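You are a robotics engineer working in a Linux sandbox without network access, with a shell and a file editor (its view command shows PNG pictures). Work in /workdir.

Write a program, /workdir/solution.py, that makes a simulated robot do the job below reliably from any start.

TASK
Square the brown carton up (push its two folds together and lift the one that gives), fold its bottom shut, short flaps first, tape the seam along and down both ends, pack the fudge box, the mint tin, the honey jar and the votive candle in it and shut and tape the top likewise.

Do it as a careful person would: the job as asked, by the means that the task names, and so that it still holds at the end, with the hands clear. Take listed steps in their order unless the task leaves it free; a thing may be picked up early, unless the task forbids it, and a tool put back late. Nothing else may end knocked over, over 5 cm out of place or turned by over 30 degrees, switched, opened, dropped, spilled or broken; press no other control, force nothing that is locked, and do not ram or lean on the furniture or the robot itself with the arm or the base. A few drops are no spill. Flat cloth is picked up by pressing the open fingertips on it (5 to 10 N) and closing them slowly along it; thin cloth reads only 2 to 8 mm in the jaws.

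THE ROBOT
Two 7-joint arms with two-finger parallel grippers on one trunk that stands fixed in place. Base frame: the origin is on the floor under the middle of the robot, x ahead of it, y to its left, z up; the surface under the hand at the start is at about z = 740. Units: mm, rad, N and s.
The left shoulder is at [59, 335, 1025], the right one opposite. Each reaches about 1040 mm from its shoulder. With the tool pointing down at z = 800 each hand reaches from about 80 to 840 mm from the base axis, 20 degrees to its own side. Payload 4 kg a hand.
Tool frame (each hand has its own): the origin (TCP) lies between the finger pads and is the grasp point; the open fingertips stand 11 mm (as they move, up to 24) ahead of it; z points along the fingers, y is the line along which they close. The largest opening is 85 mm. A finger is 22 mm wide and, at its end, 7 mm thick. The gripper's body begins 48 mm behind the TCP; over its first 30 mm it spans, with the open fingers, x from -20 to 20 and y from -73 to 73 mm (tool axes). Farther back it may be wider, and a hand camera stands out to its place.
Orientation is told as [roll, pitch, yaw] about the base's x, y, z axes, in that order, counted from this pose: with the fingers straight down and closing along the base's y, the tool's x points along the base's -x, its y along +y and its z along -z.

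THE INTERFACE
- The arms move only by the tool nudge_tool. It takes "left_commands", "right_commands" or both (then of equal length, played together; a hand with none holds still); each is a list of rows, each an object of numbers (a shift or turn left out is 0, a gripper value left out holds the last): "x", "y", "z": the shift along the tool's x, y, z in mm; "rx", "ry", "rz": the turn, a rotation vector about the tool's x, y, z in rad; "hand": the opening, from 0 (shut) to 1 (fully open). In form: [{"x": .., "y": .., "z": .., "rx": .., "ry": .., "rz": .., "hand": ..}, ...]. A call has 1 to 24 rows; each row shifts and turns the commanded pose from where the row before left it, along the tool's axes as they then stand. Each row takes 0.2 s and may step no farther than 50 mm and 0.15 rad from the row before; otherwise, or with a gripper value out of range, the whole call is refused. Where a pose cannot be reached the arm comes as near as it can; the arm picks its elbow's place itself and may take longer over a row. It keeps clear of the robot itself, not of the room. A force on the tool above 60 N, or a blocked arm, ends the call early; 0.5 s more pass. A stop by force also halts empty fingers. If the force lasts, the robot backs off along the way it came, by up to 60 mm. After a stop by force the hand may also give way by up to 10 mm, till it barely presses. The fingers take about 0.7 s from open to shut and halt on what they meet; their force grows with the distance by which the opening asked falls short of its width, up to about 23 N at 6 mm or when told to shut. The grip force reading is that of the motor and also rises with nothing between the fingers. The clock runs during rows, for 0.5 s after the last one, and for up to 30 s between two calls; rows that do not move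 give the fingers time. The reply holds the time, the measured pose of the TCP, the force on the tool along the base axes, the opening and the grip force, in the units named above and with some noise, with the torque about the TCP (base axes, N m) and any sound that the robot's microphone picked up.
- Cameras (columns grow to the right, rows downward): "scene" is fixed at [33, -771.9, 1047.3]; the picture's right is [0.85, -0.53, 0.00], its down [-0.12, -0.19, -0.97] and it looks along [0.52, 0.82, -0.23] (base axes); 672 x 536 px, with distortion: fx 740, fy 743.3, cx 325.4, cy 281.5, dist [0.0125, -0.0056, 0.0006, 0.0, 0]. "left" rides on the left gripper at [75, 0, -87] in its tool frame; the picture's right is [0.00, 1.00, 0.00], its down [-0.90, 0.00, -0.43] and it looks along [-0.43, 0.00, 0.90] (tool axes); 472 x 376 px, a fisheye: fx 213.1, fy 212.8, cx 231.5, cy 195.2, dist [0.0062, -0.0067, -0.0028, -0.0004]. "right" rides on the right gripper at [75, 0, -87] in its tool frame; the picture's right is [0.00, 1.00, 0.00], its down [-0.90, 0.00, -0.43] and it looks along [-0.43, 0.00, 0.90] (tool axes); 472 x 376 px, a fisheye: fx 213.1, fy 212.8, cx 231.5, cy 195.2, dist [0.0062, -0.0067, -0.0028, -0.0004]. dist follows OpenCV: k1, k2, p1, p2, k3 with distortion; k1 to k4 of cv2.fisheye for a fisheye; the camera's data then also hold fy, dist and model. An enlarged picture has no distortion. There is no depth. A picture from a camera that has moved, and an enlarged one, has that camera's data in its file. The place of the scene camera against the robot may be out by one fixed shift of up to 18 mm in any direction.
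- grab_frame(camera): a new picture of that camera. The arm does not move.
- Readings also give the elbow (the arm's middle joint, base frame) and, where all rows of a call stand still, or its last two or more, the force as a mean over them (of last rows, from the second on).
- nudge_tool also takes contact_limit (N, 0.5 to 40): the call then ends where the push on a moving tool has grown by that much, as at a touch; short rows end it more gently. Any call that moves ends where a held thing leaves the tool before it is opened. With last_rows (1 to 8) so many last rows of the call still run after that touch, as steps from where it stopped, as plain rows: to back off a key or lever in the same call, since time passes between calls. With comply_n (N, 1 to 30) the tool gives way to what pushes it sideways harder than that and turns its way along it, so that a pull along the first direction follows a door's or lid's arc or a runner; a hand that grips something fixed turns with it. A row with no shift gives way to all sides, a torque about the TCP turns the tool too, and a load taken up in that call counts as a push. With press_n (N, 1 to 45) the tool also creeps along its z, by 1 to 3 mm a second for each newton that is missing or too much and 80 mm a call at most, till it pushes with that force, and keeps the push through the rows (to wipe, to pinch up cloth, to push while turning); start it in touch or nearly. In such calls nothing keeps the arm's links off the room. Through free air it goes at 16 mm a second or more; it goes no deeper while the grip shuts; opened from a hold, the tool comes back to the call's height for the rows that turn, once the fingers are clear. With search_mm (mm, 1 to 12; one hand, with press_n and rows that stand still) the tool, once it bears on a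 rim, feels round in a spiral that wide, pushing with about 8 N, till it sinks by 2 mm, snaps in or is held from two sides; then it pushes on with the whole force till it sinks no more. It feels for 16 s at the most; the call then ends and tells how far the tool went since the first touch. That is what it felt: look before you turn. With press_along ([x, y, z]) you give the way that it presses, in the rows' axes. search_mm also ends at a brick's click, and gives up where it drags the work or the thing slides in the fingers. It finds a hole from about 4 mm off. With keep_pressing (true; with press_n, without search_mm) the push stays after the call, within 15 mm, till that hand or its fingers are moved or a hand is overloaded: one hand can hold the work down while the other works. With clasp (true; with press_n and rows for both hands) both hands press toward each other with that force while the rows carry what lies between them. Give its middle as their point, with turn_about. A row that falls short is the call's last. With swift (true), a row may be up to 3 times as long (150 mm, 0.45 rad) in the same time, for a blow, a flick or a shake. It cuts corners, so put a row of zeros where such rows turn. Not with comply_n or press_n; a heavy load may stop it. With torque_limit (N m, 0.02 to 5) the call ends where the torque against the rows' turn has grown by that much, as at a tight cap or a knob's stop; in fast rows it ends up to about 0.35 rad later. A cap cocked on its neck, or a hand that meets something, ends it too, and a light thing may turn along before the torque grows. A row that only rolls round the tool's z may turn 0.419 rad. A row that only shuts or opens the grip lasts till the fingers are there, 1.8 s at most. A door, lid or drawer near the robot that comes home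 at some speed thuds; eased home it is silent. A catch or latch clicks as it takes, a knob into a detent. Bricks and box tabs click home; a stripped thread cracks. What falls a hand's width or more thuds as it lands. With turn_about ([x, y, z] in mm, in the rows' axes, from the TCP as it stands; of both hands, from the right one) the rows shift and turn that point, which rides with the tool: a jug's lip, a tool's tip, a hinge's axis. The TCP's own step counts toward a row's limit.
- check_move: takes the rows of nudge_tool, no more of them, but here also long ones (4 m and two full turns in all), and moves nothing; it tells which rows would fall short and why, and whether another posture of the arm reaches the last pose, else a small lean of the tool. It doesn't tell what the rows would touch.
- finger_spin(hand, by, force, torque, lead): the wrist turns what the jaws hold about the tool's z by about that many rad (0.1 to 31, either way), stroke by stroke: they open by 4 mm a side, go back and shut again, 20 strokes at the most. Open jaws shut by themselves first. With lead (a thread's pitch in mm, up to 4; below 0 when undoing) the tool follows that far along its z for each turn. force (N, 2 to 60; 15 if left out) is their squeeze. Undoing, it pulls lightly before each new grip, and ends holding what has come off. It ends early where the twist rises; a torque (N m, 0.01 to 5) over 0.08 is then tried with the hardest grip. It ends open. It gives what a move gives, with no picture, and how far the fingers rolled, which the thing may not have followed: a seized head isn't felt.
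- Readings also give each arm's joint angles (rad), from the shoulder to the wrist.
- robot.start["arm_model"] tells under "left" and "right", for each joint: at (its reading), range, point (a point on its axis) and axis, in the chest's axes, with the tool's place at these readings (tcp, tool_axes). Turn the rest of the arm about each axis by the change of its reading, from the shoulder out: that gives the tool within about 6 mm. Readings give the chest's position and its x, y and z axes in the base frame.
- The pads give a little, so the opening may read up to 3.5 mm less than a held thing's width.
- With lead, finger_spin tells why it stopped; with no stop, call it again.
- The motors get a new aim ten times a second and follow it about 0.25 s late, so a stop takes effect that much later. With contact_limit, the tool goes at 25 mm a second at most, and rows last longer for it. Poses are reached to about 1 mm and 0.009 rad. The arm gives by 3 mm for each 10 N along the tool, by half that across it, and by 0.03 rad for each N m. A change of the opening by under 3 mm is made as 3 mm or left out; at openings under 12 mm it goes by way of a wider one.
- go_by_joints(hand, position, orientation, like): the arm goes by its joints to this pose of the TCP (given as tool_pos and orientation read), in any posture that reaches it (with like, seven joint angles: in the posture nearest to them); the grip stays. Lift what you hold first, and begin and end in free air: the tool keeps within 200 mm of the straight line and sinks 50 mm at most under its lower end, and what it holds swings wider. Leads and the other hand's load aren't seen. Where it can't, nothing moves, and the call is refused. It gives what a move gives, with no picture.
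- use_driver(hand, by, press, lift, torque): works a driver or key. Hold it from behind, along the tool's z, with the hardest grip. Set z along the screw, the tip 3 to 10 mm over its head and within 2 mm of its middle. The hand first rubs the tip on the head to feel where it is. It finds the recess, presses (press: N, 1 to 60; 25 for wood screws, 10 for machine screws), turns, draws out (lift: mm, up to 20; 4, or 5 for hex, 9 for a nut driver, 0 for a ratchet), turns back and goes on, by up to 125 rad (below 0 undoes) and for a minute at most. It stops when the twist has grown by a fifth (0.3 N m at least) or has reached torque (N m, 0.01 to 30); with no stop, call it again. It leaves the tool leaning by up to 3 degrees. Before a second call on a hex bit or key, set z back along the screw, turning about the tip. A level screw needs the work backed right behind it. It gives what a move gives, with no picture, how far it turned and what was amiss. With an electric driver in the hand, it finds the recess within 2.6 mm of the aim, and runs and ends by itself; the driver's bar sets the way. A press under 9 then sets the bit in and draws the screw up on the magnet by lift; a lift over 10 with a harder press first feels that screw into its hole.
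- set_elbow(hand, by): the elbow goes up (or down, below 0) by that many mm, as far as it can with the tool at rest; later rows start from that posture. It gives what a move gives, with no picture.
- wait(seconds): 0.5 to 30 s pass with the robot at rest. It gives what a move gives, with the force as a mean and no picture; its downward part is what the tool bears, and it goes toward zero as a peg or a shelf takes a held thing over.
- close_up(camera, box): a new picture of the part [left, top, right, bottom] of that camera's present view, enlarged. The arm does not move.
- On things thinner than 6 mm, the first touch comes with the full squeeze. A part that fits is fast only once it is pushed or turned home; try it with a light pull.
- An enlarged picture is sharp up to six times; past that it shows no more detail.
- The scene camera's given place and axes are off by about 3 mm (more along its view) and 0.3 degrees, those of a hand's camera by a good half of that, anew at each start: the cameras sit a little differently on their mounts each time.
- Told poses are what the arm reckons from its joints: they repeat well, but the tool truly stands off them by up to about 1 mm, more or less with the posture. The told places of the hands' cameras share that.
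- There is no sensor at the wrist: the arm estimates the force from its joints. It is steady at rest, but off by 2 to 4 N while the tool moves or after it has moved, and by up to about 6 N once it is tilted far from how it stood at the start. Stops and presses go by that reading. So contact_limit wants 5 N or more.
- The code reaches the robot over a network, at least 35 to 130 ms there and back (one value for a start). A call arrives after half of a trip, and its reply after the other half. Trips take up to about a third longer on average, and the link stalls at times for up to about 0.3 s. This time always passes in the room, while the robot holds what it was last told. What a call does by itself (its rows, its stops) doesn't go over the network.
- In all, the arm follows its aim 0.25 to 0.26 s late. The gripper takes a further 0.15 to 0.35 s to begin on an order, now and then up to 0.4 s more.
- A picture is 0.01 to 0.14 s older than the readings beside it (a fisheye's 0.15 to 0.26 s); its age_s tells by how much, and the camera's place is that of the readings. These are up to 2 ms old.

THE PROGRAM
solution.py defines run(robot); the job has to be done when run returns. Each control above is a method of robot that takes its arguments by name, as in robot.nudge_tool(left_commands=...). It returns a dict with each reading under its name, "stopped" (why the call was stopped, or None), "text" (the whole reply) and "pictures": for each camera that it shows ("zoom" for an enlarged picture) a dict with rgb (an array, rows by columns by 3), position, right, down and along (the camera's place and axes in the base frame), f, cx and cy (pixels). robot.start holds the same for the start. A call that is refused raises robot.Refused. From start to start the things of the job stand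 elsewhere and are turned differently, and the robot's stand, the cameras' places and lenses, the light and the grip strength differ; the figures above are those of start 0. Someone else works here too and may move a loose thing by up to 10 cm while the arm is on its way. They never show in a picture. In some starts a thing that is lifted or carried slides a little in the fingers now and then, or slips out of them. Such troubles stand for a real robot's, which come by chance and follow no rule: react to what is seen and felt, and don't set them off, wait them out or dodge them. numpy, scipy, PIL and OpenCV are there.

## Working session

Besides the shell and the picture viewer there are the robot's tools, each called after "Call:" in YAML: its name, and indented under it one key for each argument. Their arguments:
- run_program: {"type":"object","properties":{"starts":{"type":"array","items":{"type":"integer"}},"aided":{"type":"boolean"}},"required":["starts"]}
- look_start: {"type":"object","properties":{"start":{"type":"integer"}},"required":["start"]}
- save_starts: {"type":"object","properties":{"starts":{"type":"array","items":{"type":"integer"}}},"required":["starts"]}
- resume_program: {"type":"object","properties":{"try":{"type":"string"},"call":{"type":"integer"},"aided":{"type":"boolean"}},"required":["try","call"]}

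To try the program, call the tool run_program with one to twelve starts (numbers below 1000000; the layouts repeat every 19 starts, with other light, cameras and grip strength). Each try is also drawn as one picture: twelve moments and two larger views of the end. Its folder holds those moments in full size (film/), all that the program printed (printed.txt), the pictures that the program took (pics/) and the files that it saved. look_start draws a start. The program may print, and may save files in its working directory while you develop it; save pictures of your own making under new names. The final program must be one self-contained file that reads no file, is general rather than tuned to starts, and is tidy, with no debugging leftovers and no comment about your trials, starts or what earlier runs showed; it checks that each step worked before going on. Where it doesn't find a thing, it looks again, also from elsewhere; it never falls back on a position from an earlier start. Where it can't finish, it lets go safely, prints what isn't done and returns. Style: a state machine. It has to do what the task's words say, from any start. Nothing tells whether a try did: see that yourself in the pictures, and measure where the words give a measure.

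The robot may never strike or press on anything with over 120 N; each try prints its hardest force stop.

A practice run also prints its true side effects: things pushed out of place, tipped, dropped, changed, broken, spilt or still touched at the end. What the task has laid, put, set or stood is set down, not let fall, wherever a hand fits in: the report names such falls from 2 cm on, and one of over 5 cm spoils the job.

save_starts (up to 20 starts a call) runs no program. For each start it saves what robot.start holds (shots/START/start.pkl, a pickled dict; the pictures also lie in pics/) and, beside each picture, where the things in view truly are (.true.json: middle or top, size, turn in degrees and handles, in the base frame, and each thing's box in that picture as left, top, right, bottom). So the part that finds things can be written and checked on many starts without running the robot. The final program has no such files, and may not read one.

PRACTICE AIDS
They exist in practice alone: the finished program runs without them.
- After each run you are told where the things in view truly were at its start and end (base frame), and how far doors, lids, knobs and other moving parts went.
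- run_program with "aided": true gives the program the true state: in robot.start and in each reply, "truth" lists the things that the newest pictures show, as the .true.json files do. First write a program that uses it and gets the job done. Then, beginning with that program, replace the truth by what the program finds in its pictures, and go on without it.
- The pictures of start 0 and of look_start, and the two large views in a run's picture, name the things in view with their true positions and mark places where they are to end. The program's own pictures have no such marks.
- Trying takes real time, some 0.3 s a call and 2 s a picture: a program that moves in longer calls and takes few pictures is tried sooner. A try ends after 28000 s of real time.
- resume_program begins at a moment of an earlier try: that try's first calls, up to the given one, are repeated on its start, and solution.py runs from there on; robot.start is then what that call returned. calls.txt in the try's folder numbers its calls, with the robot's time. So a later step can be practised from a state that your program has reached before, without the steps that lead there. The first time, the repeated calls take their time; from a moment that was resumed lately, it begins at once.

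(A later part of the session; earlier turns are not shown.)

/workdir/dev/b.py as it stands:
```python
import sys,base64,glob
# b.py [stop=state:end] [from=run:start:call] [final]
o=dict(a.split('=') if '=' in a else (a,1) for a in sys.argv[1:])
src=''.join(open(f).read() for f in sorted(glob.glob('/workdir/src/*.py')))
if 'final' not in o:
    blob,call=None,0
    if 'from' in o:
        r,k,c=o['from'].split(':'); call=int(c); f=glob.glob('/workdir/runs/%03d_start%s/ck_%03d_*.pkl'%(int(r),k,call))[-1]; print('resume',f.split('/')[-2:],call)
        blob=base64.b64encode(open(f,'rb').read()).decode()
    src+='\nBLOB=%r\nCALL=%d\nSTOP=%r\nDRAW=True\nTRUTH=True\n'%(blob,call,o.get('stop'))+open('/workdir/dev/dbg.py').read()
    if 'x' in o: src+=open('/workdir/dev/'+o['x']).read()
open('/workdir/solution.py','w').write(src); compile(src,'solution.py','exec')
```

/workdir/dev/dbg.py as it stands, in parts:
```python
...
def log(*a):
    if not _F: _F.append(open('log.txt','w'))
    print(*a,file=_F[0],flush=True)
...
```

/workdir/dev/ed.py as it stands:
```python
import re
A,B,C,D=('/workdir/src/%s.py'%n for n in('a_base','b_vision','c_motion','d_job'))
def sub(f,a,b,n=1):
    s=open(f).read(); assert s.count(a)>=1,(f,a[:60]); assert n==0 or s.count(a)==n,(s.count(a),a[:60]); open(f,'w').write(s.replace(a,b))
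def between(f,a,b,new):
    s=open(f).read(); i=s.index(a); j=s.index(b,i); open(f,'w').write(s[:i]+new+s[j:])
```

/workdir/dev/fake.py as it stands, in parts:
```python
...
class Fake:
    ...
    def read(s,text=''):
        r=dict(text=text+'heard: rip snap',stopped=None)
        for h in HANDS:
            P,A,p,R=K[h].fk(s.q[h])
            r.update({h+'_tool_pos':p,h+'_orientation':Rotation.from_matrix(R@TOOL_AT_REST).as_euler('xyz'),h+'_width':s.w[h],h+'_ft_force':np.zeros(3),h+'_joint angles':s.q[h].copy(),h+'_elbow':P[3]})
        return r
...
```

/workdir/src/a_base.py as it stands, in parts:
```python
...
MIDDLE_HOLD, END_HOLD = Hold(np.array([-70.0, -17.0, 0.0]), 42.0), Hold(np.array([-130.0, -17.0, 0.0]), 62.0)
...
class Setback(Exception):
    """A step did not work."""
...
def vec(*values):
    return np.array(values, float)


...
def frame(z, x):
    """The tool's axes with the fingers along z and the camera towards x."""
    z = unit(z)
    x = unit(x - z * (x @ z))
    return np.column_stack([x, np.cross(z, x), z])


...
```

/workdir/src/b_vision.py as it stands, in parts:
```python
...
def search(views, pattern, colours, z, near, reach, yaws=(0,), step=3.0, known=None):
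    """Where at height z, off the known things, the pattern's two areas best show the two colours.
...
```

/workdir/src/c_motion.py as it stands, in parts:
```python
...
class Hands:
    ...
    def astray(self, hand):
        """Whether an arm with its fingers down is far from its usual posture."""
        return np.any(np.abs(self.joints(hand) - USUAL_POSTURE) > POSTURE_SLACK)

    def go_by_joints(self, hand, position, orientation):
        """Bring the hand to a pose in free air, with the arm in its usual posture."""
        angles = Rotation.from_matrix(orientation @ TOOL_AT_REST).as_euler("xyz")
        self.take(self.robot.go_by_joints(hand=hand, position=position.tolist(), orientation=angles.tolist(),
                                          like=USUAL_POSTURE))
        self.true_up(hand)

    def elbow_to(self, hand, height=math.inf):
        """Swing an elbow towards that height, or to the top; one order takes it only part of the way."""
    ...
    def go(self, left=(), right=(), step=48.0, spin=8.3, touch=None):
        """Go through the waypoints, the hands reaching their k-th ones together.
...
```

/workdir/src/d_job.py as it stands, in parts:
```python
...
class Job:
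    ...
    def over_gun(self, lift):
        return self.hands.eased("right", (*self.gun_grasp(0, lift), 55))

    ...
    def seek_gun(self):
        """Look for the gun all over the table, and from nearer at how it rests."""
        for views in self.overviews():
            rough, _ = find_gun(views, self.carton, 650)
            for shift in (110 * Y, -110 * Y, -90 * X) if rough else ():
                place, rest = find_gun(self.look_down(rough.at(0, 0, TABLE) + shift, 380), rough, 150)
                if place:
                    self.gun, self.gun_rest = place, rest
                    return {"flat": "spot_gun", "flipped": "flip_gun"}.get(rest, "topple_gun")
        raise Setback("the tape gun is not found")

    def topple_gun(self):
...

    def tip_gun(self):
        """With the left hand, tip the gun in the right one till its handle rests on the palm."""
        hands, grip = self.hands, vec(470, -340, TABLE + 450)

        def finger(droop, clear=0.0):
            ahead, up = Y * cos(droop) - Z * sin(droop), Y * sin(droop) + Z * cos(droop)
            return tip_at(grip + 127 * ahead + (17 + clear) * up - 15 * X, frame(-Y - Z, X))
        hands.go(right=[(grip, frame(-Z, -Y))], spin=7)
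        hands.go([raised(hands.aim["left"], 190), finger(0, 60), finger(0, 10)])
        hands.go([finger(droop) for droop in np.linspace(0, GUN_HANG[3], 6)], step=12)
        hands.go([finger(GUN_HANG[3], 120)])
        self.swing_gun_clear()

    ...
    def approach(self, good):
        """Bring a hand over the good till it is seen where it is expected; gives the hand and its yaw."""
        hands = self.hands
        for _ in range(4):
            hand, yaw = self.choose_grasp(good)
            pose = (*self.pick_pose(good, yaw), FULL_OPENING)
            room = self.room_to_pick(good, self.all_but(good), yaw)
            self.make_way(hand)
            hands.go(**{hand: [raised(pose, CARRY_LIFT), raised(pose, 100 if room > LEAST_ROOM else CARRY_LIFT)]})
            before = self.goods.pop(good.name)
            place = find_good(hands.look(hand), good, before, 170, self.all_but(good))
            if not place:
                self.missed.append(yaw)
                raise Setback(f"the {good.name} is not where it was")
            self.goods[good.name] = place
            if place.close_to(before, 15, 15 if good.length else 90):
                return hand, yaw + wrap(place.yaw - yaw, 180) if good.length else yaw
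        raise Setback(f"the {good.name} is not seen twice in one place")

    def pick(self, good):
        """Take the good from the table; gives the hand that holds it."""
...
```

```bash
cd /workdir; grep -v "^   fit" runs/083_start137/log.txt | sed 's/ L F\[[^]]*\] e\[[^]]*\] g[0-9]* q\[[^]]*\] E\[[^]]*\]//' | awk '/STATE fold_short top/{f=1} f' | cut -c1-150 | grep -v pic | head -42; echo; cat > dev/qs.py <<'EOF'
import re,glob,sys
for f in sorted(sum((glob.glob('/workdir/runs/%03d_start*/log.txt'%int(r)) for r in sys.argv[1:]),[])):
    L=open(f).read().split('\n'); out=[]; sp=None
    for l in L:
        if l.startswith('STATE'): end=l.split()[2][0]
        m=re.search(r' (spot_gun|measure_gun|tip_gun|swing_gun_clear):\d+ .*R F.* q\[([^\]]*)\]',l)
        if m:
            q=[float(v) for v in m[2].split()]
            if m[1]=='spot_gun': sp=q
            if m[1]=='measure_gun' and (abs(q[0]+.3)>1.5 or abs(q[2]+.4)>1.5 or sp and (abs(sp[0]+.3)>1.3 or abs(sp[2]+.4)>1.1)): print(f.split('/')[-2],end,'spot',sp,'meas',q)
EOF
python3 dev/qs.py 071 072 076 078 080 083
```

```text
STATE fold_short top call 281 carton [ 394.7 -158.7    1.1] station [ 400. -160.    0.]
 #282 t526 look_down:1038  R F[0 2 -1] e[-0 -1 1] g85 q[0.4 0.0 -0.2 1.9 0.0 1.3 -0.6] E[71 -331 1445] 
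 #285 t532 fold_short:1332  R F[0 -1 2] e[0 2 -0] g0 q[0.1 0.1 0.1 1.9 -0.0 1.1 -1.5] E[122 -326 1441] 
 #289 t534 fold_short:1334  R F[-1 -1 0] e[0 0 -1] g0 q[0.2 0.3 0.1 2.0 -0.0 0.9 -1.6] E[165 -314 1432] 
 #290 t537 fold_short:1335  R F[2 4 0] e[-0 1 -0] g0 q[0.1 0.5 -0.0 2.2 -0.4 0.5 -1.3] E[253 -325 1399] 
 #292 t549 fold_short:1338  R F[-0 0 -1] e[0 -0 -1] g0 q[0.2 0.1 0.1 1.9 -0.2 1.2 -1.5] E[114 -327 1442] 
STATE fold_long top call 292 carton [ 396.3 -157.9    1.5] station [ 400. -160.    0.]
 #293 t552 look_down:1038  R F[-1 -0 -0] e[0 -0 -1] g85 q[0.4 0.1 -0.2 2.0 0.0 1.0 -0.6] E[107 -318 1443] 
   LONG right -182
 #296 t560 fold_long:1356  R F[1 2 -0] e[0 0 -0] g0 q[1.5 -0.4 1.2 2.3 -0.2 0.9 3.1] E[54 -478 1419] 
 #300 t562 fold_long:1358  R F[-1 0 0] e[-0 0 1] g0 q[1.9 -0.5 1.7 2.4 -0.0 0.6 3.0] E[140 -515 1394] 
 #301 t568 fold_long:1359  R F[-4 0 9] e[-2 1 2] g0 q[2.2 -0.7 1.9 2.4 0.5 0.3 2.6] E[229 -537 1350] 
 #303 t574 fold_long:1363  R F[-0 1 -1] e[-0 0 1] g0 q[1.6 -0.6 1.1 2.2 0.2 0.8 2.6] E[84 -561 1376] 
 #304 t579 look_down:1038  R F[-0 -2 2] e[0 -0 0] g85 q[1.3 0.1 0.8 2.0 -0.1 1.0 -0.4] E[80 -278 1442] 
 #305 t582 untwist:1027  R F[-0 -1 0] e[-1 -1 0] g85 q[1.3 -0.4 1.5 1.6 0.4 1.6 0.2] E[21 -499 1408] 
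 #306 t583 untwist:1028  R F[0 -2 0] e[-0 -0 1] g85 q[1.3 -0.3 1.7 1.6 0.3 1.5 0.5] E[44 -431 1433]  
    TXT right hand out of reach, approached as far as the arm can: row 1
 #307 t584 untwist:1028  R F[-1 -2 1] e[-0 -0 1] g85 q[1.4 -0.2 2.0 1.6 0.2 1.5 0.6] E[61 -399 1440]  
    TXT right hand out of reach, approached as far as the arm can: row 1
   UNTWIST right [1.384, -0.175, 1.957, 1.604, 0.164, 1.471, 0.565]
 #308 t591 untwist:1030  R F[-1 -1 1] e[0 0 -0] g85 q[-0.9 0.1 -0.2 1.6 0.0 1.5 0.7] E[84 -368 1443] 
 #309 t594 look_down:1041  R F[-0 1 -0] e[-0 -2 1] g85 q[-0.1 0.2 -0.7 2.0 0.1 1.0 -0.7] E[121 -342 1441] 
STATE spot_gun top call 311 carton [ 394.7 -157.3    2.5] station [ 400. -160.    0.]
 #312 t603 spot_gun:1394  R F[0 -3 0] e[0 1 -0] g55 q[1.6 -0.6 1.3 2.0 0.6 1.3 2.6] E[88 -570 1370] 
 #313 t604 spot_gun:1394  R F[-1 -2 1] e[-0 1 -0] g55 q[1.7 -0.6 1.5 2.1 0.7 1.2 2.5] E[107 -575 1364] 
STATE tape top call 315 carton [ 394.7 -157.3    2.5] station [ 400. -160.    0.]
 #316 t607 take_gun:1481  R F[0 -1 -0] e[-1 2 -1] g55 q[1.7 -0.7 1.5 2.1 0.7 1.2 2.5] E[107 -577 1362] 
 #317 t612 feel_down:1468  R F[0 -0 1] e[0 0 -0] g55 q[1.9 -0.8 1.9 2.3 1.0 0.9 2.3] E[179 -599 1326] 
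 #320 t616 feel_down:1468  R F[0 1 -0] e[-0 0 0] g55 q[2.0 -0.9 2.0 2.3 1.3 0.8 2.1] E[218 -608 1299] 
 #323 t618 shut_on_gun:1473  R F[-0 1 -0] e[0 0 0] g22 q[2.0 -0.9 2.0 2.3 1.3 0.8 2.1] E[218 -608 1299] 
 #325 t622 take_gun:1488  R F[-0 0 -7] e[-1 -1 1] g22 q[1.7 -0.7 1.5 2.1 0.7 1.2 2.5] E[113 -576 1362] 
 #326 t624 take_gun:1489  R F[-1 1 -6] e[-1 -0 1] g22 q[1.5 -0.5 1.2 1.6 0.5 1.7 2.7] E[63 -530 1395] 
   LONG right 265
 #327 t629 tip_gun:1498  R F[-2 0 -6] e[1 -0 -0] g22 q[2.1 -0.2 2.1 1.3 0.2 1.7 0.1] E[114 -387 1438] 
 #328 t633 tip_gun:1498  R F[-0 -1 -5] e[-0 -0 -0] g22 q[2.6 -0.3 2.4 1.1 0.2 1.8 -1.7] E[167 -376 1430] 
 #329 t636 tip_gun:1499  
 #330 t639 tip_gun:1500  
 #331 t640 tip_gun:1501  
 #332 t644 swing_gun_clear:1384  R F[-0 -0 -5] e[1 -0 -1] g22 q[2.2 -0.5 2.1 1.0 0.4 1.8 0.1] E[179 -479 1400] 
 #333 t647 see_carton:1070  
 #336 t651 measure_gun:1544  R F[1 1 -7] e[-0 -0 -1] g22 q[1.6 0.4 2.7 2.2 -1.0 1.1 1.6] E[79 -172 1415] 
 #339 t656 lay_tape:1590  R F[-1 2 -0] e[-0 0 -1] g22 q[1.5 -0.9 2.6 2.0 -0.8 1.0 1.5] E[56 -651 1298] 

071_start80 b spot [1.0, -0.1, 1.0, 2.3, 0.1, 0.9, 1.5] meas [-0.1, -0.4, 0.5, 2.2, -0.4, 0.6, 0.9]
071_start80 t spot [1.8, -0.8, 1.4, 2.2, 0.8, 1.3, 2.3] meas [1.6, 0.4, 2.8, 2.3, -1.0, 1.1, 1.6]
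071_start82 b spot [-0.9, 0.4, -0.3, 1.8, 0.1, 1.0, -2.5] meas [-2.2, 0.4, -1.8, 2.0, -0.1, 0.5, 0.6]
071_start82 t spot [-0.9, 0.4, -0.4, 1.8, 0.1, 1.0, -2.4] meas [-2.3, 0.4, -2.0, 2.1, 0.2, 0.5, 0.3]
076_start100 b spot [-0.9, 0.5, -0.1, 1.6, 0.1, 1.1, -2.3] meas [-1.9, 0.1, -1.1, 2.0, -0.8, 0.8, 1.3]
076_start107 b spot [-0.7, 0.5, -0.2, 1.7, 0.1, 1.0, -2.6] meas [-2.0, 0.1, -1.2, 2.0, -0.7, 0.8, 1.3]
076_start99 b spot [1.7, -0.5, 1.6, 2.1, 0.6, 1.1, 2.7] meas [0.4, -0.5, 0.7, 2.2, 0.1, 0.6, 0.3]
076_start99 t spot [-1.3, 1.0, -1.9, 2.1, 0.9, 1.5, 2.2] meas [-1.4, -0.4, -0.5, 2.2, -1.0, 1.0, 1.4]
078_start108 b spot [-1.0, 0.4, -0.5, 1.8, 0.2, 1.0, -2.3] meas [-2.2, 0.6, -1.9, 2.0, 0.4, 0.7, 0.4]
078_start108 t spot [-0.0, 0.4, 0.8, 1.9, -0.3, 1.0, -1.7] meas [-0.5, -0.1, 0.5, 2.1, -0.8, 0.8, 1.4]
078_start109 b spot [-1.0, 0.3, -0.4, 1.9, 0.1, 1.0, -2.7] meas [-2.0, -0.2, -0.8, 2.1, -1.0, 1.1, 1.7]
078_start110 b spot [-0.9, 0.3, -0.4, 1.9, 0.2, 1.0, -2.4] meas [-2.1, 0.4, -1.9, 2.0, 0.1, 0.5, 0.4]
078_start110 t spot [-1.0, 0.3, -0.4, 1.9, 0.2, 1.0, -2.4] meas [-2.3, 0.4, -2.0, 2.1, 0.2, 0.5, 0.2]
078_start113 b spot [-0.9, 0.3, -0.3, 1.9, 0.1, 0.9, -2.3] meas [-2.2, 0.3, -1.7, 2.0, -0.3, 0.6, 0.9]
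078_start113 t spot [-1.1, 0.3, -0.5, 1.9, 0.2, 0.9, -2.4] meas [-2.2, 0.5, -1.9, 2.1, 0.4, 0.6, 0.2]
078_start115 b spot [-0.9, 0.3, -0.4, 1.9, 0.1, 1.0, -2.5] meas [-2.2, 0.4, -1.8, 2.0, 0.0, 0.5, 0.5]
078_start116 b spot [-1.0, 0.5, -0.3, 1.6, 0.2, 1.1, -2.6] meas [-2.1, 0.5, -1.7, 1.9, 0.0, 0.6, 0.7]
078_start116 t spot [-0.9, 0.5, -0.1, 1.6, 0.1, 1.1, -2.5] meas [-2.1, 0.0, -1.1, 2.0, -0.9, 0.9, 1.5]
078_start118 b spot [1.7, -0.5, 1.6, 2.2, 0.6, 1.0, 2.7] meas [0.4, -0.5, 0.7, 2.2, 0.1, 0.5, 0.4]
078_start118 t spot [1.7, -0.7, 1.4, 2.2, 0.8, 1.2, 2.4] meas [1.5, 0.4, 2.7, 2.3, -1.0, 1.2, 1.6]
078_start119 b spot [-0.9, 0.5, -0.1, 1.6, 0.1, 1.1, -2.3] meas [-1.9, 0.1, -1.1, 2.0, -0.8, 0.8, 1.3]
078_start119 t spot [-1.2, 0.6, -0.7, 1.6, 0.4, 1.1, -2.6] meas [-2.0, 0.7, -1.9, 2.0, 0.6, 0.7, 0.0]
080_start126 b spot [-0.7, 0.4, -0.2, 1.7, 0.1, 1.0, -2.6] meas [-2.1, 0.2, -1.3, 1.9, -0.6, 0.7, 1.3]
080_start127 b spot [-1.0, 0.4, -0.5, 1.8, 0.2, 1.0, -2.3] meas [-2.2, 0.6, -1.8, 2.0, 0.3, 0.7, 0.4]
080_start128 b spot [-1.0, 0.3, -0.4, 1.9, 0.2, 1.0, -2.7] meas [-2.0, -0.2, -0.9, 2.1, -1.0, 1.1, 1.6]
080_start129 b spot [-0.9, 0.3, -0.4, 1.9, 0.2, 1.0, -2.4] meas [-2.2, 0.4, -1.9, 2.0, 0.1, 0.5, 0.5]
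080_start129 t spot [-1.1, 0.4, -0.5, 1.9, 0.2, 1.0, -2.4] meas [-2.2, 0.5, -2.0, 2.1, 0.5, 0.6, 0.0]
080_start131 t spot [-1.1, 0.5, -0.6, 1.7, 0.3, 1.0, -2.4] meas [-2.1, 0.6, -2.0, 2.1, 0.6, 0.6, -0.1]
083_start135 b spot [-0.8, 0.5, -0.1, 1.6, 0.0, 1.1, -2.4] meas [-1.9, 0.1, -1.0, 1.9, -0.7, 0.8, 1.4]
083_start135 t spot [-0.9, 0.5, -0.1, 1.6, 0.1, 1.1, -2.5] meas [-2.0, 0.1, -1.1, 2.0, -0.8, 0.8, 1.4]
083_start137 b spot [1.7, -0.5, 1.6, 2.1, 0.6, 1.1, 2.7] meas [1.5, 0.3, 2.6, 2.2, -1.0, 1.1, 1.6]
083_start137 t spot [1.7, -0.6, 1.5, 2.1, 0.7, 1.2, 2.5] meas [1.6, 0.4, 2.7, 2.2, -1.0, 1.1, 1.6]
083_start137 t spot [1.8, -0.9, 1.3, 2.1, 0.9, 1.4, 2.2] meas [1.5, 0.4, 2.7, 2.2, -1.0, 1.1, 1.6]
083_start137 t spot [1.8, -0.9, 1.3, 2.1, 0.9, 1.5, 2.2] meas [1.5, 0.4, 2.7, 2.2, -1.0, 1.1, 1.6]
083_start137 t spot [1.8, -0.9, 1.3, 2.1, 0.9, 1.4, 2.3] meas [1.6, 0.4, 2.7, 2.2, -1.0, 1.1, 1.6]
083_start138 b spot [-0.9, 0.5, -0.1, 1.6, 0.1, 1.1, -2.3] meas [-1.9, 0.1, -1.2, 1.9, -0.7, 0.7, 1.3]
083_start141 b spot [-1.7, 0.4, -1.3, 1.8, 0.4, 1.2, 2.5] meas [-1.9, -0.1, -1.1, 2.1, -1.0, 0.9, 1.5]
```

```bash
cd /workdir; cat > dev/qs.py <<'EOF'
import re,glob,sys
rows=[]
for f in sorted(sum((glob.glob('/workdir/runs/%03d_start*/log.txt'%int(r)) for r in sys.argv[1:]),[])):
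    L=open(f).read().split('\n'); tp=None
    for l in L:
        if l.startswith('STATE'): end=l.split()[2][0]
        m=re.search(r' (measure_gun|tip_gun):\d+ .*R F.* q\[([^\]]*)\]',l)
        if m:
            q=[float(v) for v in m[2].split()]
            if m[1]=='tip_gun': tp=q
            elif tp: rows.append((tp[2],f.split('/')[-2]+end,tp,q)); tp=None
rows.sort()
print(len(rows))
for r in rows[:6]+rows[len(rows)//2:len(rows)//2+1]+rows[-16:]: print(*r[1:])
EOF
python3 dev/qs.py 071 072 076 078 080 083; grep -h -B1 -A1 "UNTWIST" runs/0{71,72,76,78,80,83}_start*/log.txt | grep -c carry_gun
```

```text
128
078_start119t [-0.7, 0.4, -1.1, 1.1, 0.4, 1.8, -1.9] [-2.0, 0.7, -1.9, 2.0, 0.6, 0.7, 0.0]
080_start131t [-0.6, 0.4, -1.0, 1.1, 0.3, 1.8, -1.8] [-2.1, 0.6, -2.0, 2.1, 0.6, 0.6, -0.1]
078_start108b [-0.6, 0.4, -0.9, 1.1, 0.3, 1.8, -1.8] [-2.2, 0.6, -1.9, 2.0, 0.4, 0.7, 0.4]
078_start113t [-0.6, 0.3, -0.9, 1.1, 0.3, 1.8, -1.8] [-2.2, 0.5, -1.9, 2.1, 0.4, 0.6, 0.2]
080_start127b [-0.6, 0.3, -0.9, 1.1, 0.3, 1.8, -1.8] [-2.2, 0.6, -1.8, 2.0, 0.3, 0.7, 0.4]
080_start129t [-0.6, 0.4, -0.9, 1.1, 0.3, 1.8, -1.8] [-2.2, 0.5, -2.0, 2.1, 0.5, 0.6, 0.0]
071_start76b [-0.3, 0.3, -0.4, 1.1, 0.1, 1.8, -1.6] [-1.3, -0.1, -0.5, 2.0, -0.9, 0.8, 1.4]
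071_start78t [-0.1, 0.2, -0.1, 1.1, 0.0, 1.8, -1.6] [-1.2, 0.0, -0.2, 2.0, -0.8, 0.8, 1.4]
080_start127t [-0.1, 0.3, -0.0, 1.1, 0.0, 1.8, -1.6] [-1.1, -0.0, -0.1, 2.0, -0.9, 0.9, 1.5]
076_start101b [0.0, 0.2, 0.1, 1.1, -0.0, 1.8, -1.5] [-0.7, -0.1, -0.0, 2.1, -0.8, 0.7, 1.3]
080_start125b [0.0, 0.3, 0.1, 1.1, -0.0, 1.8, -1.5] [-0.8, -0.1, 0.0, 2.1, -0.8, 0.7, 1.3]
071_start80b [0.4, 0.3, 0.6, 1.1, -0.1, 1.8, -1.4] [-0.1, -0.4, 0.5, 2.2, -0.4, 0.6, 0.9]
071_start80b [0.4, 0.3, 0.6, 1.1, -0.1, 1.8, -1.4] [-0.0, -0.4, 0.5, 2.2, -0.4, 0.6, 0.9]
078_start108t [0.4, 0.3, 0.6, 1.1, -0.1, 1.8, -1.4] [-0.5, -0.1, 0.5, 2.1, -0.8, 0.8, 1.4]
076_start99b [0.8, 0.5, 1.5, 1.1, -0.5, 1.9, -1.0] [0.4, -0.5, 0.7, 2.2, 0.1, 0.6, 0.3]
078_start118b [0.8, 0.5, 1.5, 1.1, -0.5, 1.9, -1.0] [0.4, -0.5, 0.7, 2.2, 0.1, 0.5, 0.4]
071_start80t [2.6, -0.3, 2.4, 1.1, 0.2, 1.8, -1.7] [1.6, 0.4, 2.8, 2.3, -1.0, 1.1, 1.6]
078_start118t [2.6, -0.3, 2.4, 1.1, 0.2, 1.8, -1.7] [1.5, 0.4, 2.7, 2.3, -1.0, 1.2, 1.6]
083_start137b [2.6, -0.3, 2.4, 1.1, 0.2, 1.8, -1.7] [1.5, 0.3, 2.6, 2.2, -1.0, 1.1, 1.6]
083_start137t [2.5, -0.3, 2.4, 1.1, 0.2, 1.8, -1.7] [1.5, 0.4, 2.7, 2.2, -1.0, 1.1, 1.6]
083_start137t [2.6, -0.3, 2.4, 1.1, 0.2, 1.8, -1.7] [1.5, 0.4, 2.7, 2.2, -1.0, 1.1, 1.6]
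083_start137t [2.6, -0.3, 2.4, 1.1, 0.2, 1.8, -1.7] [1.6, 0.4, 2.7, 2.2, -1.0, 1.1, 1.6]
083_start137t [2.6, -0.3, 2.4, 1.1, 0.2, 1.8, -1.7] [1.6, 0.4, 2.7, 2.2, -1.0, 1.1, 1.6]
0grep: runs/072_start*/log.txt: No such file or directory
```

```bash
cd /workdir; cp -r src src_083; cd dev; cat > e84.py <<'EOF'
from ed import *
sub(D,'''                if place:
                    self.gun, self.gun_rest = place, rest
                    return {"flat": "spot_gun", "flipped": "flip_gun"}.get(rest, "topple_gun")
        raise Setback("the tape gun is not found")
''','''                if not place:
                    continue
                self.gun, self.gun_rest, self.gun_hold = place, rest, MIDDLE_HOLD
                if rest != "flat":
                    return "flip_gun" if rest == "flipped" else "topple_gun"
                self.hands.go(right=[self.over_gun(300)])
                return "tape"
        raise Setback("the tape gun is not found")
''')
sub(D,'''    def tip_gun(self):
''','''    def untwist_loaded(self):
        """Turn the right upper arm back to its usual posture where it stands upright, so that the gun keeps still."""
        hands, back = self.hands, self.hands.aim["right"]
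        upright = hands.arms["right"].shoulder + vec(290, -85, 215), back[1]
        hands.go(right=[upright], step=25)
        hands.elbow_to("right")
        with suppress(self.robot.Refused):
            hands.go_by_joints("right", *upright)
        hands.go(right=[back], step=25)

    def tip_gun(self):
''')
sub(D,'''        hands.go(right=[(grip, frame(-Z, -Y))], spin=7)
''','''        hands.go(right=[(grip, frame(-Z, -Y))], spin=7)
        if hands.astray("right"):
            self.untwist_loaded()
''')
EOF
python3 e84.py; cd ..; python3 dev/b.py from=83:137:311
```

```text
resume ['083_start137', 'ck_311_spot_gun.pkl'] 311
```

Call:
resume_program:
  try: "083_start137"
  call: 311

```text
start 137: the program ran to its end; ended at 774 s after 83 calls; force stops 0; side effects: none; picture: runs/084_start137/film.png
truly, at the start (base frame, mm): brown carton middle [374.0, -35.0, 742.0], turned -92.0 degrees; fudge box middle [603.0, 212.0, 755.0], turned 156.0 degrees; brown carton inside top [330.0, -33.0, 818.0], turned -92.0 degrees; mint tin middle [361.0, 170.0, 752.0], turned -12.0 degrees; honey jar middle [269.0, 194.0, 761.0], turned -107.0 degrees; votive candle middle [381.0, 281.0, 759.0], turned 18.0 degrees; leaflet middle [671.0, -88.0, 873.0], turned -92.0 degrees; brown carton back top flap middle [458.0, -188.0, 751.0], turned to 0.0 degrees (shut 90.0, open 0.0); brown carton front top flap middle [463.0, -38.0, 742.0], turned to 0.0 degrees (shut 90.0, open 0.0); brown carton left top flap middle [460.0, -3.0, 748.0], turned to 0.0 degrees (shut 90.0, open 0.0); brown carton back wall middle [369.0, -185.0, 751.0], turned to 178.0 degrees (shut 90.0, open 0.0); brown carton left wall middle [375.0, 0.0, 748.0], turned to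 2.0 degrees (shut 90.0, open 0.0); brown carton back bottom flap middle [281.0, -182.0, 751.0], turned to 0.0 degrees (shut 90.0, open 0.0); green tape gun middle [415.0, -397.0, 769.0], turned -4.0 degrees; brown carton front bottom flap middle [286.0, -32.0, 742.0], turned to 0.0 degrees (shut 90.0, open 0.0); brown carton left bottom flap middle [291.0, 3.0, 748.0], turned to 0.0 degrees (shut 90.0, open 0.0)
truly, at the end (base frame, mm): brown carton middle [472.0, -154.0, 792.0], turned -88.0 degrees; green tape gun middle [423.0, -408.0, 769.0], turned -6.0 degrees; brown carton right top flap middle [396.0, -233.0, 839.0], turned to 90.7 degrees (shut 90.0, open 0.0); brown carton right wall middle [399.0, -271.0, 792.0], turned to 87.5 degrees (shut 90.0, open 0.0); brown carton left top flap middle [394.0, -85.0, 837.0], turned to 93.0 degrees (shut 90.0, open 0.0); brown carton left wall middle [391.0, -47.0, 792.0], turned to 87.5 degrees (shut 90.0, open 0.0); brown carton back top flap middle [357.0, -164.0, 843.0], turned to 90.2 degrees (shut 90.0, open 0.0); brown carton front top flap middle [434.0, -155.0, 843.0], turned to 90.4 degrees (shut 90.0, open 0.0)
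truly, parts that move: brown carton back top flap turns from 90 (shut) to 0 (open) degrees: 0 at the start, 0 to 90.4 on the way, 90.2 at the end; brown carton front top flap turns from 90 (shut) to 0 (open) degrees: 0 at the start, -0.1 to 90.4 on the way, 90.4 at the end; brown carton left top flap turns from 90 (shut) to 0 (open) degrees: 0 at the start, 0 to 154.5 on the way, 93 at the end; brown carton back wall turns from 90 (shut) to 0 (open) degrees: 178 at the start, 45 to 178 on the way, 92.5 at the end; brown carton left wall turns from 90 (shut) to 0 (open) degrees: 2 at the start, 2 to 135 on the way, 87.5 at the end; brown carton back bottom flap turns from 90 (shut) to 0 (open) degrees: 0 at the start, 0 to 90.4 on the way, 90 at the end; brown carton front bottom flap turns from 90 (shut) to 0 (open) degrees: 0 at the start, 0 to 90.4 on the way, 90 at the end; brown carton left bottom flap turns from 90 (shut) to 0 (open) degrees: 0 at the start, 0 to 152.5 on the way, 89.7 at the end
The carton is packed and taped.
```

```bash
cd /workdir; grep "tip_gun\|untwist_loaded\|UNTWIST\|measure_gun\|held_gun" runs/084_start137/log.txt | sed 's/ L F\[[^]]*\] e\[[^]]*\] g[0-9]* q\[[^]]*\] E\[[^]]*\]//' | cut -c1-150; python3 dev/b.py from=83:142:148
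```

```text
 #327 t631 tip_gun:1512  R F[0 -1 -5] e[-1 3 -1] g22 q[2.1 -0.2 2.0 1.4 0.2 1.7 0.1] E[113 -387 1439] 
 #328 t634 tip_gun:1512  R F[-0 -1 -5] e[-1 2 -1] g22 q[2.6 -0.3 2.4 1.1 0.2 1.8 -1.7] E[166 -377 1430] 
 #329 t637 untwist_loaded:1499  R F[0 0 -4] e[-1 2 -1] g22 q[2.1 0.0 2.5 1.2 0.0 1.9 -1.2] E[71 -315 1446] 
 #330 t638 untwist_loaded:1500  R F[0 0 -4] e[-1 2 -1] g22 q[2.1 0.0 2.5 1.2 0.0 1.9 -1.2] E[71 -315 1446]  
   UNTWIST right [2.103, 0.009, 2.473, 1.243, 0.002, 1.904, -1.194]
 #331 t645 untwist_loaded:1502  R F[0 1 -6] e[-0 0 -0] g22 q[0.8 -0.0 1.1 1.2 0.0 1.9 -1.3] E[64 -338 1446] 
 #332 t648 untwist_loaded:1503  R F[0 -2 2] e[1 -1 0] g22 q[0.6 0.3 1.1 1.1 -0.3 1.8 -1.2] E[181 -250 1420] 
 #333 t652 tip_gun:1515  
 #334 t654 tip_gun:1516  
 #335 t656 tip_gun:1517  
 #340 t666 measure_gun:1560  R F[-1 -1 -1] e[-1 -0 0] g22 q[0.2 -0.4 0.6 2.2 -0.1 0.6 0.5] E[-105 -378 1409] 
   fit held_gun_shape [-58.9  18.   61.4  45.9] s0.66 d [0.5 0.8 0.5 0.1]
   UNTWIST right [1.641, -0.127, 2.295, 1.592, 0.098, 1.466, 0.648]
resume ['083_start142', 'ck_148_spot_gun.pkl'] 148
```

Call:
resume_program:
  try: "083_start142"
  call: 148

```text
start 142: the program ran to its end; ended at 808 s after 276 calls; force stops 0; side effects: none; picture: runs/085_start142/film.png
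truly, at the start (base frame, mm): brown carton middle [566.0, 84.0, 742.0], turned -95.0 degrees; fudge box middle [519.0, 400.0, 755.0], turned -129.0 degrees; brown carton inside top [522.0, 88.0, 818.0], turned -95.0 degrees; mint tin middle [371.0, 146.0, 752.0], turned 138.0 degrees; honey jar middle [661.0, 246.0, 761.0], turned 72.0 degrees; votive candle middle [583.0, 252.0, 759.0], turned 179.0 degrees; brown carton back bottom flap middle [465.0, -58.0, 751.0], turned to 0.0 degrees (shut 90.0, open 0.0); brown carton right bottom flap middle [466.0, -94.0, 744.0], turned to -0.0 degrees (shut 90.0, open 0.0); brown carton back wall middle [554.0, -66.0, 751.0], turned to 178.0 degrees (shut 90.0, open 0.0); brown carton front bottom flap middle [478.0, 91.0, 742.0], turned to 0.0 degrees (shut 90.0, open 0.0); brown carton back top flap middle [642.0, -73.0, 751.0], turned to 0.0 degrees (shut 90.0, open 0.0); brown carton left bottom flap middle [484.0, 126.0, 748.0], turned to 0.0 degrees (shut 90.0, open 0.0); brown carton left wall middle [569.0, 119.0, 748.0], turned to 2.0 degrees (shut 90.0, open 0.0); brown carton front top flap middle [655.0, 77.0, 742.0], turned to 0.0 degrees (shut 90.0, open 0.0); brown carton left top flap middle [654.0, 112.0, 748.0], turned to 0.0 degrees (shut 90.0, open 0.0); leaflet middle [809.0, -126.0, 873.0], turned -90.0 degrees
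truly, at the end (base frame, mm): brown carton middle [513.0, -165.0, 792.0], turned -89.0 degrees; green tape gun middle [529.0, -409.0, 769.0], turned 25.0 degrees; brown carton right top flap middle [436.0, -243.0, 839.0], turned to 90.7 degrees (shut 90.0, open 0.0); brown carton left top flap middle [436.0, -96.0, 839.0], turned to 90.8 degrees (shut 90.0, open 0.0); brown carton right wall middle [438.0, -281.0, 792.0], turned to 87.5 degrees (shut 90.0, open 0.0); brown carton left wall middle [434.0, -58.0, 792.0], turned to 87.5 degrees (shut 90.0, open 0.0); brown carton back top flap middle [397.0, -174.0, 843.0], turned to 90.2 degrees (shut 90.0, open 0.0); brown carton front top flap middle [474.0, -166.0, 843.0], turned to 90.3 degrees (shut 90.0, open 0.0)
truly, parts that move: brown carton back bottom flap turns from 90 (shut) to 0 (open) degrees: 0 at the start, 0 to 90.4 on the way, 90 at the end; brown carton right bottom flap turns from 90 (shut) to 0 (open) degrees: -0 at the start, -0 to 152.9 on the way, 89.7 at the end; brown carton back wall turns from 90 (shut) to 0 (open) degrees: 178 at the start, 45 to 178 on the way, 92.5 at the end; brown carton front bottom flap turns from 90 (shut) to 0 (open) degrees: 0 at the start, 0 to 90.4 on the way, 90 at the end; brown carton back top flap turns from 90 (shut) to 0 (open) degrees: 0 at the start, 0 to 90.4 on the way, 90.2 at the end; brown carton left bottom flap turns from 90 (shut) to 0 (open) degrees: 0 at the start, 0 to 152.6 on the way, 89.7 at the end; brown carton left wall turns from 90 (shut) to 0 (open) degrees: 2 at the start, 2 to 135 on the way, 87.5 at the end; brown carton front top flap turns from 90 (shut) to 0 (open) degrees: 0 at the start, 0 to 90.3 on the way, 90.3 at the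 end
spot_gun (bottom): the tape gun does not lie where it did
The carton is packed and taped.
```

```bash
cd /workdir; rm -rf src_085; cp -r src src_085; python3 dev/b.py
```

```text
(no output)
```

Call:
run_program:
  starts: [144,145,146,147,148,149,150,151,152,153,154,156]

```text
start 144: the program ran to its end; ended at 767 s after 419 calls; force stops 0; side effects: none; picture: runs/086_start144/film.png
truly, at the start (base frame, mm): brown carton middle [345.0, -185.0, 742.0], turned -77.0 degrees; fudge box middle [286.0, 29.0, 755.0], turned -17.0 degrees; brown carton inside top [302.0, -195.0, 818.0], turned -77.0 degrees; mint tin middle [517.0, 77.0, 752.0], turned -99.0 degrees; honey jar middle [345.0, 124.0, 761.0], turned -25.0 degrees; votive candle middle [482.0, -32.0, 759.0], turned -95.0 degrees; brown carton back top flap middle [466.0, -310.0, 751.0], turned to 0.0 degrees (shut 90.0, open 0.0); green tape gun middle [390.0, -519.0, 769.0], turned -16.0 degrees; brown carton right wall middle [388.0, -365.0, 744.0], turned to 2.0 degrees (shut 90.0, open 0.0); brown carton back wall middle [380.0, -331.0, 751.0], turned to 178.0 degrees (shut 90.0, open 0.0); brown carton right bottom flap middle [305.0, -385.0, 744.0], turned to -0.0 degrees (shut 90.0, open 0.0); leaflet middle [720.0, -260.0, 873.0], turned -90.0 degrees; brown carton back bottom flap middle [293.0, -351.0, 751.0], turned to 0.0 degrees (shut 90.0, open 0.0); brown carton left top flap middle [419.0, -131.0, 748.0], turned to 0.0 degrees (shut 90.0, open 0.0); brown carton front top flap middle [431.0, -164.0, 742.0], turned to 0.0 degrees (shut 90.0, open 0.0); brown carton left wall middle [337.0, -151.0, 748.0], turned to 2.0 degrees (shut 90.0, open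 0.0)
truly, at the end (base frame, mm): brown carton middle [516.0, -223.0, 792.0], turned -88.0 degrees; green tape gun middle [397.0, -523.0, 769.0], turned -16.0 degrees; brown carton right top flap middle [440.0, -303.0, 839.0], turned to 90.6 degrees (shut 90.0, open 0.0); brown carton left top flap middle [438.0, -155.0, 839.0], turned to 90.5 degrees (shut 90.0, open 0.0); brown carton right wall middle [443.0, -341.0, 792.0], turned to 87.4 degrees (shut 90.0, open 0.0); brown carton left wall middle [435.0, -117.0, 792.0], turned to 87.4 degrees (shut 90.0, open 0.0); brown carton back top flap middle [400.0, -234.0, 843.0], turned to 90.2 degrees (shut 90.0, open 0.0); brown carton front top flap middle [477.0, -224.0, 843.0], turned to 90.3 degrees (shut 90.0, open 0.0); brown carton back wall middle [362.0, -235.0, 792.0], turned to 92.6 degrees (shut 90.0, open 0.0)
truly, parts that move: brown carton back top flap turns from 90 (shut) to 0 (open) degrees: 0 at the start, 0 to 90.4 on the way, 90.2 at the end; brown carton right wall turns from 90 (shut) to 0 (open) degrees: 2 at the start, 2 to 135 on the way, 87.4 at the end; brown carton back wall turns from 90 (shut) to 0 (open) degrees: 178 at the start, 45 to 178 on the way, 92.6 at the end; brown carton right bottom flap turns from 90 (shut) to 0 (open) degrees: -0 at the start, -0 to 152.4 on the way, 89.7 at the end; brown carton back bottom flap turns from 90 (shut) to 0 (open) degrees: 0 at the start, 0 to 90.4 on the way, 90 at the end; brown carton left top flap turns from 90 (shut) to 0 (open) degrees: 0 at the start, 0 to 150.4 on the way, 90.5 at the end; brown carton front top flap turns from 90 (shut) to 0 (open) degrees: 0 at the start, 0 to 90.3 on the way, 90.3 at the end; brown carton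 left wall turns from 90 (shut) to 0 (open) degrees: 2 at the start, 2 to 135 on the way, 87.4 at the end
pack (top): the fudge box slipped out of the left hand
pack (top): the fudge box slipped out of the left hand
The carton is packed and taped.

start 145: the program ran to its end; ended at 705 s after 383 calls; force stops 0; side effects: none; picture: runs/086_start145/film.png
truly, at the start (base frame, mm): brown carton middle [538.0, -158.0, 742.0], turned -90.0 degrees; fudge box middle [675.0, 30.0, 755.0], turned -12.0 degrees; brown carton inside top [493.0, -158.0, 818.0], turned -90.0 degrees; mint tin middle [417.0, 68.0, 752.0], turned -161.0 degrees; honey jar middle [363.0, -56.0, 761.0], turned 69.0 degrees; votive candle middle [446.0, 232.0, 759.0], turned -146.0 degrees; brown carton back bottom flap middle [448.0, -308.0, 751.0], turned to 0.0 degrees (shut 90.0, open 0.0); brown carton right bottom flap middle [452.0, -343.0, 744.0], turned to -0.0 degrees (shut 90.0, open 0.0); brown carton back wall middle [537.0, -308.0, 751.0], turned to 178.0 degrees (shut 90.0, open 0.0); brown carton right wall middle [537.0, -344.0, 744.0], turned to 2.0 degrees (shut 90.0, open 0.0); brown carton front bottom flap middle [449.0, -158.0, 742.0], turned to 0.0 degrees (shut 90.0, open 0.0); brown carton back top flap middle [626.0, -309.0, 751.0], turned to 0.0 degrees (shut 90.0, open 0.0); green tape gun middle [513.0, -517.0, 769.0], turned 8.0 degrees; brown carton left bottom flap middle [453.0, -123.0, 748.0], turned to 0.0 degrees (shut 90.0, open 0.0); brown carton left wall middle [538.0, -123.0, 748.0], turned to 2.0 degrees (shut 90.0, open 0.0); brown carton front top flap middle [627.0, -159.0, 742.0], turned to 0.0 degrees (shut 90.0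, open 0.0)
truly, at the end (base frame, mm): brown carton middle [529.0, -254.0, 792.0], turned -89.0 degrees; green tape gun middle [515.0, -521.0, 769.0], turned 8.0 degrees; brown carton right top flap middle [452.0, -333.0, 839.0], turned to 90.3 degrees (shut 90.0, open 0.0); brown carton left top flap middle [452.0, -186.0, 838.0], turned to 91.4 degrees (shut 90.0, open 0.0); brown carton right wall middle [455.0, -371.0, 792.0], turned to 87.5 degrees (shut 90.0, open 0.0); brown carton left wall middle [450.0, -147.0, 792.0], turned to 87.5 degrees (shut 90.0, open 0.0); brown carton back top flap middle [414.0, -263.0, 843.0], turned to 90.2 degrees (shut 90.0, open 0.0); brown carton front top flap middle [491.0, -255.0, 843.0], turned to 90.3 degrees (shut 90.0, open 0.0); brown carton back wall middle [375.0, -264.0, 792.0], turned to 92.5 degrees (shut 90.0, open 0.0)
truly, parts that move: brown carton back bottom flap turns from 90 (shut) to 0 (open) degrees: 0 at the start, 0 to 90.4 on the way, 90 at the end; brown carton right bottom flap turns from 90 (shut) to 0 (open) degrees: -0 at the start, -0 to 153.5 on the way, 89.7 at the end; brown carton back wall turns from 90 (shut) to 0 (open) degrees: 178 at the start, 45 to 178 on the way, 92.5 at the end; brown carton right wall turns from 90 (shut) to 0 (open) degrees: 2 at the start, 2 to 135 on the way, 87.5 at the end; brown carton front bottom flap turns from 90 (shut) to 0 (open) degrees: 0 at the start, 0 to 90.4 on the way, 90 at the end; brown carton back top flap turns from 90 (shut) to 0 (open) degrees: 0 at the start, 0 to 90.3 on the way, 90.2 at the end; brown carton left bottom flap turns from 90 (shut) to 0 (open) degrees: 0 at the start, 0 to 151.8 on the way, 89.7 at the end; brown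 carton left wall turns from 90 (shut) to 0 (open) degrees: 2 at the start, 2 to 135 on the way, 87.5 at the end
pack (top): the fudge box has been moved
The carton is packed and taped.

start 146: the program ran to its end; ended at 136 s after 80 calls; force stops 0; side effects: none; picture: runs/086_start146/film.png
truly, at the start (base frame, mm): brown carton middle [344.0, -186.0, 742.0], turned -71.0 degrees; fudge box middle [607.0, 204.0, 755.0], turned -28.0 degrees; brown carton inside top [301.0, -200.0, 818.0], turned -71.0 degrees; mint tin middle [345.0, 160.0, 752.0], turned -91.0 degrees; honey jar middle [438.0, 36.0, 761.0], turned -8.0 degrees; votive candle middle [536.0, -82.0, 759.0], turned 161.0 degrees; brown carton back top flap middle [476.0, -299.0, 751.0], turned to 0.0 degrees (shut 90.0, open 0.0); brown carton back wall middle [392.0, -328.0, 751.0], turned to 178.0 degrees (shut 90.0, open 0.0); brown carton front top flap middle [428.0, -157.0, 742.0], turned to 0.0 degrees (shut 90.0, open 0.0); brown carton left top flap middle [413.0, -125.0, 748.0], turned to 0.0 degrees (shut 90.0, open 0.0); brown carton back bottom flap middle [307.0, -356.0, 751.0], turned to 0.0 degrees (shut 90.0, open 0.0); brown carton left wall middle [332.0, -152.0, 748.0], turned to 2.0 degrees (shut 90.0, open 0.0); leaflet middle [721.0, -124.0, 873.0], turned -98.0 degrees; green tape gun middle [430.0, -526.0, 769.0], turned 24.0 degrees; brown carton front bottom flap middle [259.0, -214.0, 742.0], turned to 0.0 degrees (shut 90.0, open 0.0); brown carton left bottom flap middle [252.0, -179.0, 748.0], turned to 0.0 degrees (shut 90.0, open 0.0)
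truly, at the end (base frame, mm): brown carton middle [370.0, -258.0, 742.0], turned -71.0 degrees; fudge box middle [607.0, 204.0, 755.0], turned -28.0 degrees; mint tin middle [345.0, 160.0, 752.0], turned -91.0 degrees; honey jar middle [438.0, 36.0, 761.0], turned -8.0 degrees; votive candle middle [536.0, -82.0, 759.0], turned 161.0 degrees; brown carton back wall middle [372.0, -263.0, 895.0], turned to 92.4 degrees (shut 90.0, open 0.0); brown carton back bottom flap middle [287.0, -292.0, 895.0], turned to 0.0 degrees (shut 90.0, open 0.0); brown carton back top flap middle [456.0, -235.0, 895.0], turned to 0.0 degrees (shut 90.0, open 0.0); brown carton left wall middle [335.0, -154.0, 819.0], turned to 87.6 degrees (shut 90.0, open 0.0); brown carton left bottom flap middle [254.0, -182.0, 819.0], turned to 0.4 degrees (shut 90.0, open 0.0); brown carton left top flap middle [415.0, -127.0, 819.0], turned to 0.0 degrees (shut 90.0, open 0.0); brown carton right bottom flap middle [326.0, -394.0, 818.0], turned to -0.0 degrees (shut 90.0, open 0.0); brown carton right top flap middle [487.0, -339.0, 818.0], turned to 0.2 degrees (shut 90.0, open 0.0); brown carton front bottom flap middle [285.0, -286.0, 742.0], turned to 0.0 degrees (shut 90.0, open 0.0); brown carton front top flap middle [454.0, -229.0, 742.0], turned to 0.2 degrees (shut 90.0, open 0.0)
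truly, parts that move: brown carton back top flap turns from 90 (shut) to 0 (open) degrees: 0 at the start, 0 to 0 on the way, 0 at the end; brown carton back wall turns from 90 (shut) to 0 (open) degrees: 178 at the start, 45 to 178 on the way, 92.4 at the end; brown carton front top flap turns from 90 (shut) to 0 (open) degrees: 0 at the start, 0 to 0.2 on the way, 0.2 at the end; brown carton left top flap turns from 90 (shut) to 0 (open) degrees: 0 at the start, 0 to 0 on the way, 0 at the end; brown carton back bottom flap turns from 90 (shut) to 0 (open) degrees: 0 at the start, 0 to 0 on the way, 0 at the end; brown carton left wall turns from 90 (shut) to 0 (open) degrees: 2 at the start, 2 to 135.1 on the way, 87.6 at the end; brown carton front bottom flap turns from 90 (shut) to 0 (open) degrees: 0 at the start, 0 to 0 on the way, 0 at the end; brown carton left bottom flap turns from 90 (shut) to 0 (open) degrees: 0 at the start, 0 to 0.4 on the way, 0.4 at the end
stand_up (bottom): left hand out of reach, approached as far as the arm can: row 4 (row 4: joint 5, 7 at its end (1 is at the shoulder); short by 35.0 mm and 0.0 rad)
reassess (bottom): left hand out of reach, approached as far as the arm can: row 4 (row 4: joint 5, 7 at its end (1 is at the shoulder); short by 35.0 mm and 0.0 rad)
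reassess (bottom): left hand out of reach, approached as far as the arm can: row 4 (row 4: joint 5, 7 at its end (1 is at the shoulder); short by 36.0 mm and 0.0 rad)
reassess (bottom): left hand out of reach, approached as far as the arm can: row 4 (row 4: joint 5, 7 at its end (1 is at the shoulder); short by 33.0 mm and 0.0 rad)
reassess (bottom): left hand out of reach, approached as far as the arm can: row 4 (row 4: joint 5, 7 at its end (1 is at the shoulder); short by 36.0 mm and 0.0 rad)
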